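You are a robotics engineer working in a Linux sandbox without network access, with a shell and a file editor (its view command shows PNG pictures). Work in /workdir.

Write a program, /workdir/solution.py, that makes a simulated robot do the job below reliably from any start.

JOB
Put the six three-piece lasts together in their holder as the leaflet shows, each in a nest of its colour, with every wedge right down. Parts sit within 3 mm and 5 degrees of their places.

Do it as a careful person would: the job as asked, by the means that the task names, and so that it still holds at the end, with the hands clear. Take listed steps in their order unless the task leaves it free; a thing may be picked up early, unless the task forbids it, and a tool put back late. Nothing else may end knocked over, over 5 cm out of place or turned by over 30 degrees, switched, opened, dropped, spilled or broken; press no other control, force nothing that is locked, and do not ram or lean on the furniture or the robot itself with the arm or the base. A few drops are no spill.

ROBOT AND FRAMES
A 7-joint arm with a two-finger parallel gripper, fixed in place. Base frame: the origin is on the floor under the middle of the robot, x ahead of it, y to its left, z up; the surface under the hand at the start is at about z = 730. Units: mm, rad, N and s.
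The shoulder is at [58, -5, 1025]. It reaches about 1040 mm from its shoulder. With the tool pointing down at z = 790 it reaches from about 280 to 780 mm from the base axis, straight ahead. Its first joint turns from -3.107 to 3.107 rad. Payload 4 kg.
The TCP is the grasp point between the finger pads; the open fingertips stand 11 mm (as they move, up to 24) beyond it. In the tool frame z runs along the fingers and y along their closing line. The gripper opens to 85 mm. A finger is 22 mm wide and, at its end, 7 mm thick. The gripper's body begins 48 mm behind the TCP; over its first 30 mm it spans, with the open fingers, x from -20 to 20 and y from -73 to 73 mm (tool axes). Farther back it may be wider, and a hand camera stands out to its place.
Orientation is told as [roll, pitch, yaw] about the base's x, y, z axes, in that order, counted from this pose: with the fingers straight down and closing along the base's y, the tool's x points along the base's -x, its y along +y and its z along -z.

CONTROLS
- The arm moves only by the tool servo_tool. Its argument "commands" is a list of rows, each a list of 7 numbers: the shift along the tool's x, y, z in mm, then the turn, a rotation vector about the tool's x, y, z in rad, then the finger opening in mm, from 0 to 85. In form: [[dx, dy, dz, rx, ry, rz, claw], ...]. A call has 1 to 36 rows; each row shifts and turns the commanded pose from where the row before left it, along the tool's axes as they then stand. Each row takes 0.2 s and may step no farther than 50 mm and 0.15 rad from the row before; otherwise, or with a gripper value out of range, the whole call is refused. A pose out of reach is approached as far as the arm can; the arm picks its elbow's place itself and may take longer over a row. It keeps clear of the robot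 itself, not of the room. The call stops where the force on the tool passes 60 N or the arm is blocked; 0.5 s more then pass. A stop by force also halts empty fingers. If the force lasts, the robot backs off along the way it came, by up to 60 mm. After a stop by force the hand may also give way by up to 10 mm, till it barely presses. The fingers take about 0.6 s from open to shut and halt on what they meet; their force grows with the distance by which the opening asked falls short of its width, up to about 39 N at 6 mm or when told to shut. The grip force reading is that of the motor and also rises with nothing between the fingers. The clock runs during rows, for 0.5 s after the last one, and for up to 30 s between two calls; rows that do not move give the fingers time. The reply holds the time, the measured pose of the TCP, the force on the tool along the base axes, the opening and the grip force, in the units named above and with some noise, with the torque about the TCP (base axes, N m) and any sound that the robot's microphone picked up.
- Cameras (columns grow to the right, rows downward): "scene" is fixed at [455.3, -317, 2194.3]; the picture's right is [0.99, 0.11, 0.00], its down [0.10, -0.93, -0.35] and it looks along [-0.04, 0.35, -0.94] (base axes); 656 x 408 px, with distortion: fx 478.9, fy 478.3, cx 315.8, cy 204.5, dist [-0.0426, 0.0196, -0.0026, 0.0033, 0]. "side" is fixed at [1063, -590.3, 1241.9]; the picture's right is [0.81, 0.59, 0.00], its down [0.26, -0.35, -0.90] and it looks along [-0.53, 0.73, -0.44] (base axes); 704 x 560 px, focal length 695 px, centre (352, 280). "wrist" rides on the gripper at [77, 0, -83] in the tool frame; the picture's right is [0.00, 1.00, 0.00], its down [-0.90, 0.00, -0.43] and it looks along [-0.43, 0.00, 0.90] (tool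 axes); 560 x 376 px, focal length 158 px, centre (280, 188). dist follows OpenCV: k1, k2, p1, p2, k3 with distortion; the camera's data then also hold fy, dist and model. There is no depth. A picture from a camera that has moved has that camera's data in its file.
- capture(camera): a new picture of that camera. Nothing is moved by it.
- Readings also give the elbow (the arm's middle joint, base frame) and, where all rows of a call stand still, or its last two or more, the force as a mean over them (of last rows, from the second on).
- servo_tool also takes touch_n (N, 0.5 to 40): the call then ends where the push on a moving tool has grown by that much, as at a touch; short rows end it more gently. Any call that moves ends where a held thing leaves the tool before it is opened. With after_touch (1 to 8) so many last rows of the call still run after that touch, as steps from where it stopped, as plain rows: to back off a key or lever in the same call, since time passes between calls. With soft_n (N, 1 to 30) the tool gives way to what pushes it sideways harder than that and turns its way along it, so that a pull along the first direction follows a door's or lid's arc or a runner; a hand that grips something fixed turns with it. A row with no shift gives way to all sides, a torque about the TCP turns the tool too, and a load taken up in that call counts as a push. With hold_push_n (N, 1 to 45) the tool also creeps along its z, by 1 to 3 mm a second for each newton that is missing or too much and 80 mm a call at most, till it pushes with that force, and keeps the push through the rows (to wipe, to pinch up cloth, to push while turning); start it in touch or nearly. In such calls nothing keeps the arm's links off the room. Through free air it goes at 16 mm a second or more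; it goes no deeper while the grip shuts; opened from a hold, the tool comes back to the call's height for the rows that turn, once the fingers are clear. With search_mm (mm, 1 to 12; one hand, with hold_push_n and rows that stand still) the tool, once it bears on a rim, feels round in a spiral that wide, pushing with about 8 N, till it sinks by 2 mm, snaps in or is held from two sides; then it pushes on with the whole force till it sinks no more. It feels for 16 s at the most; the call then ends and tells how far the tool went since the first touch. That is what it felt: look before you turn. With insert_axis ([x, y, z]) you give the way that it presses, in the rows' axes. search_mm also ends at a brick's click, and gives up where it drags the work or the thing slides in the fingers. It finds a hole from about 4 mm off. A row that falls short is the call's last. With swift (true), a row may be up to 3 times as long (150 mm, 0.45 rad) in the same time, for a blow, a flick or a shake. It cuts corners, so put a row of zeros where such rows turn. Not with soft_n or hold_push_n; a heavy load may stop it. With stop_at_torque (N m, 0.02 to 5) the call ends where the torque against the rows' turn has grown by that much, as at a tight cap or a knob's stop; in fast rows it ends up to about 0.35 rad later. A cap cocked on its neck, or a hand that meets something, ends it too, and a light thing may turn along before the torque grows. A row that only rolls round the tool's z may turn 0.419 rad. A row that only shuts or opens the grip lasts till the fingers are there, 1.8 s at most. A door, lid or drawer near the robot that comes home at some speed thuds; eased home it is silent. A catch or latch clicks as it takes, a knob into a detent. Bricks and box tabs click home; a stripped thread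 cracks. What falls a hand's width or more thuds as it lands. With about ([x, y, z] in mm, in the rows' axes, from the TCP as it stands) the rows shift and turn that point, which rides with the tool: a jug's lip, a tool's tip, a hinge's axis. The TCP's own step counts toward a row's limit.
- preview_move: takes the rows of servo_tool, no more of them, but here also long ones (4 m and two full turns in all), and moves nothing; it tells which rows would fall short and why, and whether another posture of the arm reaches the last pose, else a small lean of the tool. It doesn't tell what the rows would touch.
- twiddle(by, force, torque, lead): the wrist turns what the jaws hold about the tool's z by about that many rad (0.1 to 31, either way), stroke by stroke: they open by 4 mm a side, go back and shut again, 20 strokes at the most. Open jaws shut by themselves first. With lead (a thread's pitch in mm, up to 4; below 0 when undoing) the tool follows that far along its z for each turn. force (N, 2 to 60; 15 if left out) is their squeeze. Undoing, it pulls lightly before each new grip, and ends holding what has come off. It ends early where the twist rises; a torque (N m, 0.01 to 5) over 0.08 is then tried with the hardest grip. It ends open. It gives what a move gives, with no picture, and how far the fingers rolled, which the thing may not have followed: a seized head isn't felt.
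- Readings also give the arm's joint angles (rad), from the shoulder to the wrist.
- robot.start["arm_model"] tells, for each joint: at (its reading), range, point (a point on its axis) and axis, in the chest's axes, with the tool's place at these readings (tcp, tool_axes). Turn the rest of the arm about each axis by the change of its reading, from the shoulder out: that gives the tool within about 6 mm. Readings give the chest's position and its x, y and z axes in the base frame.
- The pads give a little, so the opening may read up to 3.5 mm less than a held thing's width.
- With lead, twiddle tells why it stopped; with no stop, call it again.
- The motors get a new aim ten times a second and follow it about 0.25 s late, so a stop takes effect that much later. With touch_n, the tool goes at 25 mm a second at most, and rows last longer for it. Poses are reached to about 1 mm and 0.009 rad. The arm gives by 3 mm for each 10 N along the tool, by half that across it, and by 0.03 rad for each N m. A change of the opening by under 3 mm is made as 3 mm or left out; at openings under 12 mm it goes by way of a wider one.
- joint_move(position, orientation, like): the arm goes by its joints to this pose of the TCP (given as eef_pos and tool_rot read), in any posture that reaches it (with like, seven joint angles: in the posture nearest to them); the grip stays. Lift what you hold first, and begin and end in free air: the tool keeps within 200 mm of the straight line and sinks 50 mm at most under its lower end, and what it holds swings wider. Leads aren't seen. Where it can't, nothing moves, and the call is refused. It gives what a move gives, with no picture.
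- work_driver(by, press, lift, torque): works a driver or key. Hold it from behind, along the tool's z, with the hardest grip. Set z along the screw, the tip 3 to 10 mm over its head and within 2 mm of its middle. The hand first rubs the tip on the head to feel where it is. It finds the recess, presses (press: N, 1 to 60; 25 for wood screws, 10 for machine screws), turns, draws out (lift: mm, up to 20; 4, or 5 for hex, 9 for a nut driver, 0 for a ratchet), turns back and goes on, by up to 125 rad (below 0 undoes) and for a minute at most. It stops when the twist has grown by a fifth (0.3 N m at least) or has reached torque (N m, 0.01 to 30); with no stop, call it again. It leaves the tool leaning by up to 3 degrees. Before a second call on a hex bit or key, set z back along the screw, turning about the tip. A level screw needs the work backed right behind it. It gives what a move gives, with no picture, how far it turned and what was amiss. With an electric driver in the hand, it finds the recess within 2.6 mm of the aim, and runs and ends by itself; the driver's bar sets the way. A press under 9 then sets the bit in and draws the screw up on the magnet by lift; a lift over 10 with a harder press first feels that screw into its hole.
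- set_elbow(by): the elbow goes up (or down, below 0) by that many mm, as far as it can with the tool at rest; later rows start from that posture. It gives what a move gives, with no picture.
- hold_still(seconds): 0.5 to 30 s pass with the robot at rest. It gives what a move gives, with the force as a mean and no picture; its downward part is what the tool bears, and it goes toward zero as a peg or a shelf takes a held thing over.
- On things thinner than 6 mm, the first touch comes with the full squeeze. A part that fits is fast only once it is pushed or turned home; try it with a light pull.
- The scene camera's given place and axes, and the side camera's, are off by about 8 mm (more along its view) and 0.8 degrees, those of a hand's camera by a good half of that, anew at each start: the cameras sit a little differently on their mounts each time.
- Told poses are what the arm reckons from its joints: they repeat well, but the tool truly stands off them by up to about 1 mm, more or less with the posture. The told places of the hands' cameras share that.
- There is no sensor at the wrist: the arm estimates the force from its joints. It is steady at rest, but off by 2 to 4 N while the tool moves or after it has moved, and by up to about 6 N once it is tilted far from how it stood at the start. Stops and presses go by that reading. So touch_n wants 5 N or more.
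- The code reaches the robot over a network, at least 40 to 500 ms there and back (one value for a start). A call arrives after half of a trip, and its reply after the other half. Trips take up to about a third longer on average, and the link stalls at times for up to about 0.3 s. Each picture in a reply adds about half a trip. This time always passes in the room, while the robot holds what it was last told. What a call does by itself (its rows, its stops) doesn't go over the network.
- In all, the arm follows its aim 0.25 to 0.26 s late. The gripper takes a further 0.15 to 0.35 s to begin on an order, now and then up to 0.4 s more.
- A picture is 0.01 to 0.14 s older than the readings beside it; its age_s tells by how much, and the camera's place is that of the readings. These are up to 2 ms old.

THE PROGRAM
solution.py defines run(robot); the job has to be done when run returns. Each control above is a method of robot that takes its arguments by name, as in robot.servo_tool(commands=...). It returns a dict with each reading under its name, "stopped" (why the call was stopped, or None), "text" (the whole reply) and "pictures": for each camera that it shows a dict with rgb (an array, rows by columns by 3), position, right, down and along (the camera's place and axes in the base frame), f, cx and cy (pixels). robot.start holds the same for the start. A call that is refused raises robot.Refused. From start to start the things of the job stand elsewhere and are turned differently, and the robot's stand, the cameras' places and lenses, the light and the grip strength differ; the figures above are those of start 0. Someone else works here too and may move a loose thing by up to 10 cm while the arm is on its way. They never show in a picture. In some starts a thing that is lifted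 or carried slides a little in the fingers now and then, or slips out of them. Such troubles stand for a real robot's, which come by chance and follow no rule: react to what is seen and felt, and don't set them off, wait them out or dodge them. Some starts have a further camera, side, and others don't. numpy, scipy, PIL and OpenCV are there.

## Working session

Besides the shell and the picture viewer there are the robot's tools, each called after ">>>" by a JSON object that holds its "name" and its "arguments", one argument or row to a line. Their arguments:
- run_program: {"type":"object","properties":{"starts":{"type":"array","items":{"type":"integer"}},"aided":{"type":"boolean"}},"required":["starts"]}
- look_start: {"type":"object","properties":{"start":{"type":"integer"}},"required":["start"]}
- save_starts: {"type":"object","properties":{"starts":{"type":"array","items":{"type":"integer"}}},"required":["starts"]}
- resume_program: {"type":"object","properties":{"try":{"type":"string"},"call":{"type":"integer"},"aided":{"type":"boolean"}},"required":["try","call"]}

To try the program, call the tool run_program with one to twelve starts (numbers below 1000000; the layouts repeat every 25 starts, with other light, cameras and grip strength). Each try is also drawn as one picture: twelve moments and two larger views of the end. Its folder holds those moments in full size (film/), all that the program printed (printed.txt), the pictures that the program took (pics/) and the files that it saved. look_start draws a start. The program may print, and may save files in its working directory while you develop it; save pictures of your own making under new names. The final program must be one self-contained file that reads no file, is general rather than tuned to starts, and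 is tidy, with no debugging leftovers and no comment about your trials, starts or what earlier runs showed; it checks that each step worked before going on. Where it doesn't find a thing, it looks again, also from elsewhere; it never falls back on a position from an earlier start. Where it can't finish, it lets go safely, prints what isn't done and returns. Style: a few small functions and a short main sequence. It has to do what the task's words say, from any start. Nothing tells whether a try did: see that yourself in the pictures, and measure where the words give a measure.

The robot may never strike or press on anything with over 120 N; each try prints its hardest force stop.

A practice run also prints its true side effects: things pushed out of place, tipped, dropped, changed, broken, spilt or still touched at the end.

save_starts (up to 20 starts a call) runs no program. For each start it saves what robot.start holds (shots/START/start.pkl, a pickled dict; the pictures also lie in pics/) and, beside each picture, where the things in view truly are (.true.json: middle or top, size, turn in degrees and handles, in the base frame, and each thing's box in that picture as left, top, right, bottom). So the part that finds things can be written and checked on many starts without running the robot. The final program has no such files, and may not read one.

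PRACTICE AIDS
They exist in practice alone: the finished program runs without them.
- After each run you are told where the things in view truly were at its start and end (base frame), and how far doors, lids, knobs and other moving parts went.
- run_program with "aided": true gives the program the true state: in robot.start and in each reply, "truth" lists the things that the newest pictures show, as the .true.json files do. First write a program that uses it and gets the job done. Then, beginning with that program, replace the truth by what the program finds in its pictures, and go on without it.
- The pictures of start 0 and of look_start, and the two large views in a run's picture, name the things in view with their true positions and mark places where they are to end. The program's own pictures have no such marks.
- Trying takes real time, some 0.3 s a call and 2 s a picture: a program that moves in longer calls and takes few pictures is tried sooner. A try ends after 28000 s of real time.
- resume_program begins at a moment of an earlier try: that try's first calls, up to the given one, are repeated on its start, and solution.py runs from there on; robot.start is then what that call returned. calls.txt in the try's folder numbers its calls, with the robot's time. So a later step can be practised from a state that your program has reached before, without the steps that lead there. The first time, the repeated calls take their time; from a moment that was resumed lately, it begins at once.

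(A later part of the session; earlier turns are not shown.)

>>> {"name": "run_program", "arguments": {
  "starts": [0,2,16,8,4,18],
  "aided": true
}}

```text
start 0: the program ran to its end; ended at 967 s after 649 calls; force stops 0; side effects: none; picture: runs/018_start0/film.png
truly, at the start (base frame, mm): left last toe middle [313.0, 614.0, 763.0], turned -156.0 degrees; last heel middle [804.0, -162.0, 765.0], turned -70.0 degrees; last wedge middle [578.0, 133.0, 772.0], turned 179.0 degrees; right last toe middle [882.0, -83.0, 765.0], turned 83.0 degrees; last heel middle [108.0, 477.0, 756.0], turned 75.0 degrees; last wedge middle [425.0, 282.0, 772.0], turned -99.0 degrees; left last toe middle [888.0, 66.0, 767.0], turned 168.0 degrees; last heel middle [315.0, 291.0, 767.0], turned 96.0 degrees; last wedge middle [411.0, 122.0, 774.0], turned -33.0 degrees; right last toe middle [247.0, 541.0, 766.0], turned -138.0 degrees; last heel middle [535.0, 6.0, 767.0], turned -17.0 degrees; last wedge middle [641.0, 35.0, 774.0], turned 120.0 degrees; left last toe middle [687.0, -78.0, 769.0], turned 74.0 degrees; last heel middle [260.0, 329.0, 769.0], turned -45.0 degrees; last wedge middle [490.0, 67.0, 776.0], turned 121.0 degrees; right last toe middle [432.0, 532.0, 769.0], turned -42.0 degrees
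truly, at the end (base frame, mm): left last toe middle [492.0, 437.0, 781.0], turned -45.0 degrees; last heel middle [444.0, 389.0, 781.0], turned -45.0 degrees; last wedge middle [521.0, 350.0, 788.0], turned 135.0 degrees; right last toe middle [550.0, 380.0, 781.0], turned -43.0 degrees; last heel middle [502.0, 331.0, 781.0], turned -45.0 degrees; last wedge middle [463.0, 408.0, 788.0], turned -45.0 degrees; left last toe middle [610.0, 322.0, 783.0], turned -45.0 degrees; last heel middle [559.0, 271.0, 783.0], turned -44.0 degrees; last wedge middle [579.0, 292.0, 790.0], turned -45.0 degrees; right last toe middle [668.0, 263.0, 783.0], turned -45.0 degrees; last heel middle [616.0, 211.0, 783.0], turned -45.0 degrees; last wedge middle [637.0, 231.0, 790.0], turned 135.0 degrees; left last toe middle [729.0, 205.0, 785.0], turned -46.0 degrees; last heel middle [673.0, 150.0, 785.0], turned -45.0 degrees; last wedge middle [695.0, 172.0, 792.0], turned 135.0 degrees; right last toe middle [788.0, 147.0, 785.0], turned -44.0 degrees
The blue left toe was not moved as planned: things are not where they were.
The blue heel was not moved as planned: it slipped out.
The blue wedge was not moved as planned: it slipped out.
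All six lasts are in their nests.

start 2: the program ran to its end; ended at 857 s after 499 calls; force stops 0; side effects: none; picture: runs/018_start2/film.png
truly, at the start (base frame, mm): left last toe middle [627.0, 116.0, 765.0], turned -25.0 degrees; last heel middle [483.0, -681.0, 756.0], turned 68.0 degrees; last wedge middle [430.0, -270.0, 772.0], turned -90.0 degrees; right last toe middle [615.0, -509.0, 765.0], turned -92.0 degrees; last heel middle [334.0, 169.0, 765.0], turned -104.0 degrees; last wedge middle [405.0, -59.0, 772.0], turned -93.0 degrees; left last toe middle [601.0, -658.0, 764.0], turned -24.0 degrees; last heel middle [353.0, 35.0, 767.0], turned -147.0 degrees; last wedge middle [326.0, -158.0, 774.0], turned 100.0 degrees; right last toe middle [508.0, 121.0, 767.0], turned -85.0 degrees; last heel middle [337.0, -432.0, 767.0], turned 5.0 degrees; last wedge middle [416.0, -363.0, 774.0], turned 155.0 degrees; left last toe middle [491.0, -511.0, 769.0], turned -91.0 degrees; last heel middle [406.0, 137.0, 769.0], turned 132.0 degrees; last wedge middle [328.0, -245.0, 776.0], turned -100.0 degrees; right last toe middle [504.0, 248.0, 769.0], turned -49.0 degrees
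truly, at the end (base frame, mm): left last toe middle [608.0, 12.0, 781.0], turned -90.0 degrees; last heel middle [541.0, -71.0, 781.0], turned -89.0 degrees; last wedge middle [567.0, 12.0, 788.0], turned -89.0 degrees; right last toe middle [608.0, -70.0, 781.0], turned -90.0 degrees; last heel middle [541.0, 11.0, 781.0], turned -89.0 degrees; last wedge middle [567.0, -71.0, 788.0], turned -89.0 degrees; left last toe middle [610.0, -155.0, 783.0], turned -90.0 degrees; last heel middle [537.0, -155.0, 783.0], turned -90.0 degrees; last wedge middle [565.0, -155.0, 790.0], turned 90.0 degrees; right last toe middle [609.0, -236.0, 783.0], turned -90.0 degrees; last heel middle [537.0, -236.0, 783.0], turned -91.0 degrees; last wedge middle [565.0, -236.0, 790.0], turned -91.0 degrees; left last toe middle [611.0, -321.0, 785.0], turned -89.0 degrees; last heel middle [533.0, -321.0, 785.0], turned -91.0 degrees; last wedge middle [564.0, -322.0, 792.0], turned -89.0 degrees; right last toe middle [611.0, -403.0, 785.0], turned -90.0 degrees
The yellow right toe was not moved as planned: things are not where they were.
All six lasts are in their nests.

start 16: the program ran to its end; ended at 833 s after 515 calls; force stops 0; side effects: none; picture: runs/018_start16/film.png
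truly, at the start (base frame, mm): left last toe middle [295.0, 542.0, 761.0], turned 54.0 degrees; last heel middle [974.0, -20.0, 765.0], turned 170.0 degrees; last wedge middle [612.0, 86.0, 772.0], turned -159.0 degrees; right last toe middle [820.0, -48.0, 765.0], turned 44.0 degrees; last heel middle [299.0, 372.0, 765.0], turned -6.0 degrees; last wedge middle [442.0, 237.0, 772.0], turned -46.0 degrees; left last toe middle [953.0, -126.0, 763.0], turned -78.0 degrees; last heel middle [345.0, 176.0, 767.0], turned -111.0 degrees; last wedge middle [479.0, 92.0, 774.0], turned 111.0 degrees; right last toe middle [380.0, 410.0, 767.0], turned -40.0 degrees; last heel middle [724.0, -56.0, 767.0], turned 18.0 degrees; last wedge middle [629.0, -16.0, 774.0], turned 129.0 degrees; left last toe middle [877.0, -247.0, 760.0], turned -120.0 degrees; last heel middle [226.0, 431.0, 769.0], turned -28.0 degrees; last wedge middle [530.0, 57.0, 776.0], turned -41.0 degrees; right last toe middle [467.0, 497.0, 769.0], turned -42.0 degrees
truly, at the end (base frame, mm): left last toe middle [528.0, 403.0, 781.0], turned -45.0 degrees; last heel middle [478.0, 355.0, 781.0], turned -46.0 degrees; last wedge middle [557.0, 316.0, 788.0], turned -44.0 degrees; right last toe middle [585.0, 345.0, 781.0], turned -44.0 degrees; last heel middle [538.0, 297.0, 781.0], turned -44.0 degrees; last wedge middle [498.0, 373.0, 788.0], turned -46.0 degrees; left last toe middle [646.0, 286.0, 783.0], turned -44.0 degrees; last heel middle [653.0, 178.0, 783.0], turned -46.0 degrees; last wedge middle [674.0, 197.0, 790.0], turned 134.0 degrees; right last toe middle [704.0, 229.0, 783.0], turned -44.0 degrees; last heel middle [595.0, 235.0, 783.0], turned -45.0 degrees; last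 wedge middle [615.0, 255.0, 790.0], turned 135.0 degrees; left last toe middle [765.0, 171.0, 785.0], turned -45.0 degrees; last heel middle [768.0, 57.0, 785.0], turned -46.0 degrees; last wedge middle [731.0, 138.0, 792.0], turned -44.0 degrees; right last toe middle [823.0, 113.0, 785.0], turned -45.0 degrees
The green heel was not moved as planned: it is not seen where it was set down.
All six lasts are in their nests.

start 8: the program ran to its end; ended at 805 s after 505 calls; force stops 0; side effects: none; picture: runs/018_start8/film.png
truly, at the start (base frame, mm): left last toe middle [330.0, 648.0, 761.0], turned -161.0 degrees; last heel middle [782.0, -42.0, 765.0], turned -151.0 degrees; last wedge middle [598.0, 177.0, 772.0], turned -89.0 degrees; right last toe middle [850.0, 8.0, 765.0], turned -149.0 degrees; last heel middle [197.0, 434.0, 765.0], turned -75.0 degrees; last wedge middle [414.0, 307.0, 772.0], turned -107.0 degrees; left last toe middle [1036.0, -23.0, 758.0], turned -51.0 degrees; last heel middle [294.0, 309.0, 767.0], turned -29.0 degrees; last wedge middle [474.0, 184.0, 774.0], turned -50.0 degrees; right last toe middle [299.0, 522.0, 767.0], turned 9.0 degrees; last heel middle [619.0, -17.0, 767.0], turned 16.0 degrees; last wedge middle [608.0, 76.0, 774.0], turned -144.0 degrees; left last toe middle [904.0, -161.0, 760.0], turned 152.0 degrees; last heel middle [242.0, 617.0, 760.0], turned -50.0 degrees; last wedge middle [491.0, 116.0, 776.0], turned 150.0 degrees; right last toe middle [451.0, 543.0, 769.0], turned -49.0 degrees
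truly, at the end (base frame, mm): left last toe middle [527.0, 473.0, 781.0], turned -45.0 degrees; last heel middle [479.0, 426.0, 781.0], turned -45.0 degrees; last wedge middle [558.0, 385.0, 788.0], turned -45.0 degrees; right last toe middle [585.0, 415.0, 781.0], turned -43.0 degrees; last heel middle [538.0, 366.0, 781.0], turned -45.0 degrees; last wedge middle [498.0, 445.0, 788.0], turned -45.0 degrees; left last toe middle [645.0, 356.0, 783.0], turned -46.0 degrees; last heel middle [593.0, 306.0, 783.0], turned -45.0 degrees; last wedge middle [613.0, 326.0, 790.0], turned -46.0 degrees; right last toe middle [703.0, 298.0, 783.0], turned -46.0 degrees; last heel middle [651.0, 247.0, 783.0], turned -46.0 degrees; last wedge middle [672.0, 267.0, 790.0], turned -46.0 degrees; left last toe middle [766.0, 241.0, 785.0], turned -45.0 degrees; last heel middle [769.0, 127.0, 785.0], turned -46.0 degrees; last wedge middle [733.0, 209.0, 792.0], turned 135.0 degrees; right last toe middle [823.0, 182.0, 785.0], turned -44.0 degrees
All six lasts are in their nests.

start 4: the program ran to its end; ended at 649 s after 433 calls; force stops 0; side effects: none; picture: runs/018_start4/film.png
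truly, at the start (base frame, mm): left last toe middle [638.0, -162.0, 765.0], turned -19.0 degrees; last heel middle [192.0, -614.0, 765.0], turned 27.0 degrees; last wedge middle [325.0, -424.0, 772.0], turned -135.0 degrees; right last toe middle [32.0, -680.0, 762.0], turned 0.0 degrees; last heel middle [676.0, 19.0, 756.0], turned 178.0 degrees; last wedge middle [471.0, -242.0, 772.0], turned -133.0 degrees; left last toe middle [192.0, -844.0, 763.0], turned 139.0 degrees; last heel middle [451.0, -152.0, 767.0], turned -110.0 degrees; last wedge middle [342.0, -254.0, 774.0], turned 120.0 degrees; right last toe middle [901.0, -174.0, 758.0], turned -75.0 degrees; last heel middle [151.0, -486.0, 767.0], turned 29.0 degrees; last wedge middle [260.0, -442.0, 774.0], turned -29.0 degrees; left last toe middle [73.0, -808.0, 760.0], turned 96.0 degrees; last heel middle [511.0, -82.0, 769.0], turned -127.0 degrees; last wedge middle [283.0, -359.0, 776.0], turned -81.0 degrees; right last toe middle [772.0, -41.0, 760.0], turned 106.0 degrees
truly, at the end (base frame, mm): left last toe middle [650.0, -349.0, 781.0], turned -135.0 degrees; last heel middle [95.0, -618.0, 765.0], turned 3.0 degrees; last wedge middle [325.0, -424.0, 772.0], turned -135.0 degrees; right last toe middle [32.0, -680.0, 762.0], turned 0.0 degrees; last heel middle [676.0, 19.0, 756.0], turned 178.0 degrees; last wedge middle [471.0, -242.0, 772.0], turned -133.0 degrees; left last toe middle [532.0, -467.0, 783.0], turned -134.0 degrees; last heel middle [451.0, -152.0, 767.0], turned -110.0 degrees; last wedge middle [342.0, -254.0, 774.0], turned 120.0 degrees; right last toe middle [476.0, -526.0, 783.0], turned -135.0 degrees; last heel middle [151.0, -486.0, 767.0], turned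 29.0 degrees; last wedge middle [260.0, -442.0, 774.0], turned -29.0 degrees; left last toe middle [417.0, -588.0, 785.0], turned -135.0 degrees; last heel middle [511.0, -82.0, 769.0], turned -127.0 degrees; last wedge middle [283.0, -359.0, 776.0], turned -81.0 degrees; right last toe middle [359.0, -645.0, 785.0], turned -135.0 degrees
Stopped, as a piece cannot be found or taken. Not done: green right toe in nest 2, green heel in nest 1, green heel in nest 2, yellow heel in nest 3, yellow heel in nest 4, blue heel in nest 5, blue heel in nest 6, green wedge in nest 1, green wedge in nest 2, yellow wedge in nest 3, yellow wedge in nest 4, blue wedge in nest 5, blue wedge in nest 6.

start 18: the program ran to its end; ended at 1505 s after 853 calls; force stops 0; side effects: none; picture: runs/018_start18/film.png
truly, at the start (base frame, mm): left last toe middle [331.0, 662.0, 765.0], turned -172.0 degrees; last heel middle [829.0, -101.0, 756.0], turned -63.0 degrees; last wedge middle [601.0, 219.0, 772.0], turned -45.0 degrees; right last toe middle [882.0, 164.0, 765.0], turned 165.0 degrees; last heel middle [194.0, 579.0, 759.0], turned -171.0 degrees; last wedge middle [403.0, 412.0, 772.0], turned 158.0 degrees; left last toe middle [978.0, 12.0, 758.0], turned -111.0 degrees; last heel middle [340.0, 382.0, 767.0], turned 165.0 degrees; last wedge middle [452.0, 252.0, 774.0], turned -18.0 degrees; right last toe middle [221.0, 445.0, 767.0], turned -158.0 degrees; last heel middle [722.0, 109.0, 767.0], turned 137.0 degrees; last wedge middle [651.0, 122.0, 774.0], turned -23.0 degrees; left last toe middle [807.0, 58.0, 769.0], turned 19.0 degrees; last heel middle [318.0, 457.0, 769.0], turned 142.0 degrees; last wedge middle [530.0, 198.0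, 776.0], turned -41.0 degrees; right last toe middle [383.0, 537.0, 769.0], turned -53.0 degrees
truly, at the end (base frame, mm): left last toe middle [527.0, 544.0, 781.0], turned -46.0 degrees; last heel middle [538.0, 439.0, 781.0], turned -47.0 degrees; last wedge middle [601.0, 219.0, 772.0], turned -45.0 degrees; right last toe middle [584.0, 486.0, 781.0], turned -45.0 degrees; last heel middle [253.0, 496.0, 757.0], turned 121.0 degrees; last wedge middle [403.0, 412.0, 772.0], turned 158.0 degrees; left last toe middle [645.0, 427.0, 783.0], turned -45.0 degrees; last heel middle [654.0, 319.0, 783.0], turned -46.0 degrees; last wedge middle [452.0, 252.0, 774.0], turned -18.0 degrees; right last toe middle [703.0, 370.0, 783.0], turned -45.0 degrees; last heel middle [595.0, 378.0, 783.0], turned -45.0 degrees; last wedge middle [651.0, 122.0, 774.0], turned -23.0 degrees; left last toe middle [764.0, 312.0, 785.0], turned -44.0 degrees; last heel middle [768.0, 199.0, 785.0], turned -46.0 degrees; last wedge middle [530.0, 198.0, 776.0], turned -41.0 degrees; right last toe middle [821.0, 252.0, 785.0], turned -46.0 degrees
The yellow right toe was not moved as planned: it is not seen where it was set down.
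The blue right toe was not moved as planned: it slipped out.
The yellow heel was not moved as planned: the way was blocked.
The green heel was not moved as planned: the way was blocked.
The green heel was not moved as planned: the way was blocked.
The green heel was not moved as planned: things are not where they were.
The green heel was not moved as planned: things are not where they were.
The green heel was not moved as planned: things are not where they were.
The green heel was not moved as planned: things are not where they were.
The green heel was not moved as planned: things are not where they were.
The green heel was not moved as planned: things are not where they were.
The green heel was not moved as planned: things are not where they were.
The green heel was not moved as planned: things are not where they were.
The green heel was not moved as planned: things are not where they were.
Stopped, as a piece cannot be found or taken. Not done: green heel in nest 1, green wedge in nest 1, green wedge in nest 2, yellow wedge in nest 3, yellow wedge in nest 4, blue wedge in nest 5, blue wedge in nest 6.
```

```bash
cd /workdir; grep -v "hold\|anchor\|low \|grip " runs/018_start4/notes.txt | cut -c1-190 | tail -32
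```

```text
62|160 >> green left toe nest 0 [634.9 -166.8 756.4] lean 0.49 0.00 [620.7 -319.9] up 1.00 1.00 c 7.43
63|169 pre 0.87 [0.0 0.1 0.0] 0.14 False
67|191 conf 0.53 [-0.7 1.3 -0.0] 0.26
68|201 pre 0.74 [-0.5 0.0 0.2] 0.20 False
70|223 elbow [-0.6 1.0 -0.1 1.2 -0.8 1.1 2.0]
72|232 conf 0.83 [0.2 0.1 0.1] 0.54
73|237 pre 0.85 [0.1 0.4 0.7] 0.20 False
77|259 conf 0.67 [0.6 -1.4 0.0] 0.67
78|269 pre 0.91 [0.2 0.1 0.7] 0.13 False
82|294 conf 0.86 [0.6 0.8 0.1] 0.29
83|297 pre 0.77 [-0.2 0.2 0.3] 0.27 False
87|317 conf 0.50 [0.2 0.3 0.0] 0.35
87|317 >> blue left toe nest None [79.3 -807.2 749.2] lean 20.17 20.00 [190.8 -610.4] up 1.00 1.00 c 3.17
88|328 pre 0.86 [-0.1 0.5 0.6] 0.21 False
92|350 conf 0.89 [-0.1 0.7 0.0] 0.05
92|350 >> blue left toe nest 4 [201.8 -647.9 758.7] lean 0.03 0.00 [384.4 -553.9] up 1.00 1.00 c 3.60
93|356 pre 0.88 [0.0 -0.1 0.4] 0.22 False
97|376 conf 0.70 [0.4 0.9 -0.0] 0.37
97|376 >> blue right toe nest None [778.4 -38.8 750.2] lean 4.92 5.00 [189.3 -610.8] up 1.00 1.00 c 3.29
98|392 pre 0.75 [-0.1 0.3 0.1] 0.36 False
102|416 conf 0.78 [-2.1 -0.7 -0.1] 2.67
102|416 >> blue right toe nest 5 [203.3 -646.0 758.6] lean 5.06 5.00 [325.7 -612.8] up 1.00 1.00 c 7.77
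103|421 pre 0.89 [0.6 -0.0 0.4] 0.25 False
107|442 conf 0.67 [0.8 0.5 -0.0] 1.11
153|557 elbow [-1.6 0.9 0.2 1.1 -0.2 1.2 0.1]
```

```bash
cd /workdir && grep -v "hold\|anchor\|grip \| pre .*False\|low " runs/018_start18/notes.txt | cut -c1-200 | head -90
```

```text
40|132 conf 0.32 [-0.3 0.7 0.0] 0.08
40|132 !! it is not seen where it was set down
44|141 >> blue right toe nest 5 [378.5 533.7 758.6] lean 20.08 20.00 [791.2 221.4] up 1.00 1.00 c 11.13
47|161 stop stopped in row 6: the held thing left the tool; the commande [1.7 1.7 8.8] 0.68 [-0.7 0.9 2.5] [0.3 1.2 0.2 0.6 -0.4 1.1 0.7]
47|161 !! it slipped out
47|162 stop stopped in row 2: the held thing left the tool; the commande [56.3 -58.0 7.1] 21.17 [0.0 0.2 1.0] [0.3 1.2 0.2 0.5 -0.4 1.2 0.6]
51|170 new 17 ((blue right toe 0.76 [811.8 242.2 774.7] 1.00))
51|170 >> blue right toe nest 5 [811.8 242.2 774.7] lean 20.42 20.00 [791.2 221.4] up 1.00 1.00 c 10.63
56|192 conf 0.61 [0.1 -0.5 0.0] 0.10
56|192 >> green left toe nest None [331.7 669.7 756.1] lean 4.63 5.00 [325.1 621.2] up 1.00 1.00 c 3.01
61|229 conf 0.79 [-0.5 0.4 0.1] 0.29
61|229 >> green left toe nest 0 [359.2 621.0 756.5] lean 15.18 15.00 [498.7 516.9] up 1.00 1.00 c 6.17
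66|258 conf 0.40 [-0.3 1.4 -0.0] 0.09
66|258 >> green right toe nest None [884.5 170.6 755.6] lean 25.55 25.00 [368.6 535.7] up 1.00 1.00 c 9.57
69|285 slid 0.60 [-1.0 0.1 2.9] 6.53
71|295 conf 0.70 [0.3 -0.9 0.0] 0.95
71|295 >> green right toe nest 1 [386.8 563.0 756.4] lean 5.17 5.00 [557.5 458.1] up 1.00 1.00 c 6.03
76|320 conf 0.41 [-0.5 1.1 -0.0] 0.23
81|355 conf 0.79 [0.2 0.2 0.0] 0.31
86|379 conf 0.77 [0.0 0.1 0.0] 0.70
86|379 >> blue left toe nest None [810.8 52.3 758.8] lean 9.71 10.00 [339.0 587.6] up 1.00 1.00 c 3.30
88|399 slid 0.63 [-0.2 -2.1 3.1] 5.42
91|416 conf 0.75 [1.2 1.8 -0.1] 1.31
91|416 >> blue left toe nest 4 [360.8 621.4 758.9] lean 15.06 15.00 [732.4 280.2] up 1.00 1.00 c 7.70
96|442 conf 0.57 [-0.3 0.7 -0.0] 0.18
106|466 review ((0.69 0.38) (0.72 0.38) (0.75 0.13) (0.73 0.40) (0.71 0.35) (0.76 0.32))
106|466 >> blue heel nest 4 [719.4 -25.3 764.7] lean 4.77 5.00 [732.4 280.2] up 1.00 1.00 c 1.34
111|494 conf 0.60 [0.4 0.9 -0.0] 0.48
116|524 conf 0.70 [0.4 0.7 0.0] 0.18
118|546 stop stopped in row 32: the held thing left the tool; the command [-0.5 0.8 -0.5] 0.35 [0.4 0.0 -0.5] [0.6 1.0 -0.2 0.8 0.1 1.3 0.1]
118|546 !! the way was blocked
131|612 conf 0.50 [0.4 1.5 -0.0] 0.99
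131|612 >> green heel nest 1 [832.2 -99.4 751.7] lean 19.05 20.00 [557.5 458.1] up 1.00 1.00 c 1.89
134|632 stop stopped in row 6: the held thing left the tool; the commande [0.0 0.6 -0.8] 0.25 [-1.5 -0.7 -0.5] [0.7 0.8 -0.1 1.4 0.1 0.6 -0.0]
134|632 !! the way was blocked
138|656 lost green heel 0.02 [832.5 -99.5 743.8]
142|670 new 17 ((green heel 0.61 [533.8 389.7 771.7] -0.02))
142|670 >> green heel nest None [196.3 579.1 756.3] lean 12.09 5.00 [389.0 588.3] up 0.96 1.00 c 1.07
144|697 slid 0.55 [-1.1 0.5 0.8] 1.51
144|703 stop stopped in row 20: the held thing left the tool; the command [-102.6 6.5 1.1] 101.10 [-0.8 -0.2 0.1] [1.1 0.9 -0.2 1.1 0.1 1.2 -0.5]
144|703 !! the way was blocked
148|727 lost green heel 0.04 [195.3 579.4 750.1]
152|739 new 17 ((green heel 0.75 [291.6 637.8 757.6] -0.31))
152|739 >> green heel nest None [533.8 389.7 771.7] lean 21.46 50.00 [278.3 560.9] up -0.02 0.94 c 3.36
155|773 slid 0.47 [-4.5 0.1 1.5] 9.58
156|777 slid 0.50 [0.5 0.2 -0.7] 0.89
160|798 new 17 ((green heel 0.72 [251.9 552.4 762.5] 1.00))
160|798 >> green heel nest 1 [251.9 552.4 762.5] lean 5.51 5.00 [557.5 458.1] up 1.00 1.00 c 1.40
165|822 conf 0.56 [-0.8 2.5 -0.1] 0.55
165|822 >> green heel nest 1 [541.4 443.1 778.0] lean 5.07 5.00 [557.5 458.1] up 1.00 1.00 c 1.40
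170|842 conf 0.52 [0.1 2.0 -0.1] 0.51
170|842 >> green heel nest None [291.6 637.8 757.6] lean 37.32 39.06 [273.7 514.2] up -0.31 -0.21 c 3.14
174|879 slid 0.62 [0.0 -0.5 2.3] 4.32
178|898 new 17 ((green heel 0.42 [256.7 500.6 751.2] -0.06))
178|898 >> green heel nest None [256.7 500.6 751.2] lean 33.17 40.00 [750.7 35.0] up -0.06 0.94 c 2.31
179|909 !! things are not where they were
183|923 >> green heel nest None [256.5 500.5 751.1] lean 31.85 40.00 [750.7 35.0] up -0.03 0.94 c 5.41
184|930 !! things are not where they were
215|1009 new 17 ((green heel 0.40 [259.0 497.6 751.1] -0.07))
219|1024 new 17 ((green heel 0.43 [256.2 500.4 751.7] -0.03))
219|1024 >> green heel nest None [256.2 500.4 751.7] lean 31.71 40.00 [249.5 532.7] up -0.03 0.94 c 5.41
220|1032 !! things are not where they were
224|1045 lost green heel 0.42 [256.2 500.4 751.7]
224|1045 >> blue heel nest None [318.2 457.1 765.1] lean 0.25 0.00 [358.4 630.5] up 1.00 1.00 c 1.75
229|1094 conf 0.83 [0.2 0.3 0.1] 0.88
229|1094 >> blue heel nest 5 [345.0 606.5 765.4] lean 9.93 10.00 [791.2 221.4] up 1.00 1.00 c 1.43
234|1122 conf 0.59 [-0.0 0.6 -0.1] 0.26
261|1183 new 17 ((green heel 0.42 [258.8 497.5 752.0] -0.07))
265|1195 new 17 ((green heel 0.43 [256.6 500.2 750.5] -0.03))
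265|1195 >> green heel nest None [256.6 500.2 750.5] lean 12.19 60.00 [295.6 503.8] up -0.03 0.94 c 2.17
266|1206 !! things are not where they were
270|1221 new 17 ((green heel 0.41 [256.5 500.4 749.8] -0.01))
270|1221 >> green heel nest None [256.5 500.4 749.8] lean 10.74 60.00 [292.7 575.0] up -0.01 0.94 c 2.17
271|1232 !! things are not where they were
275|1246 >> green heel nest None [256.5 500.3 750.1] lean 11.34 60.00 [308.8 503.8] up -0.02 0.94 c 2.17
276|1256 !! things are not where they were
280|1271 new 17 ((green heel 0.44 [256.6 500.2 750.2] -0.02))
280|1271 >> green heel nest None [256.6 500.2 750.2] lean 41.08 30.00 [325.7 623.6] up -0.02 0.94 c 6.64
281|1284 !! things are not where they were
285|1299 lost green heel 0.41 [256.6 500.2 750.2]
285|1299 new 17 ((green heel 0.41 [256.6 500.4 749.8] -0.03))
285|1299 >> green heel nest None [256.6 500.4 749.8] lean 11.76 60.00 [292.7 575.0] up -0.03 0.94 c 2.17
286|1311 !! things are not where they were
344|1460 new 17 ((green heel 0.41 [257.4 498.8 756.0] -0.02))
348|1475 new 17 ((green heel 0.41 [256.5 500.2 749.9] -0.01))
348|1475 >> green heel nest None [256.5 500.2 749.9] lean 10.55 60.00 [236.3 531.2] up -0.01 0.94 c 2.17
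349|1486 !! things are not where they were
353|1500 lost green heel 0.38 [256.5 500.2 749.9]
```

```bash
cd /workdir && ls && wc -l src/*.py
```

```text
__pycache__
ba.py
build.py
cols.pkl
core.py
crops.py
dev.py
dev2.py
e1.py
e2.py
e3.py
ed.py
exp.py
fit_heel.py
fit_heel2.py
fit_rim.py
fit_toe.py
fit_toe2.py
fit_wedge.py
fitshape.py
geo.py
he0.npy
he0full.npy
heel.pkl
heel2.pkl
mont.py
o1.py
o2.py
o3.py
pics
rim.pkl
rough.pkl
runs
sets.py
shots
solution.py
src
src_016
start0
stats.py
t1.py
t2.py
t_area.py
t_cal.py
t_drop.py
t_find.py
t_holder.py
t_plan.py
t_seat.py
toe.pkl
toe2.pkl
v
   75 src/00_head.py
    8 src/05_dev.py
  179 src/10_shapes.py
   65 src/20_holder.py
  152 src/30_view.py
  148 src/35_find.py
  179 src/40_arm.py
  218 src/50_grasp.py
  158 src/60_bench.py
  173 src/70_hands.py
   60 src/80_main.py
 1415 total
```

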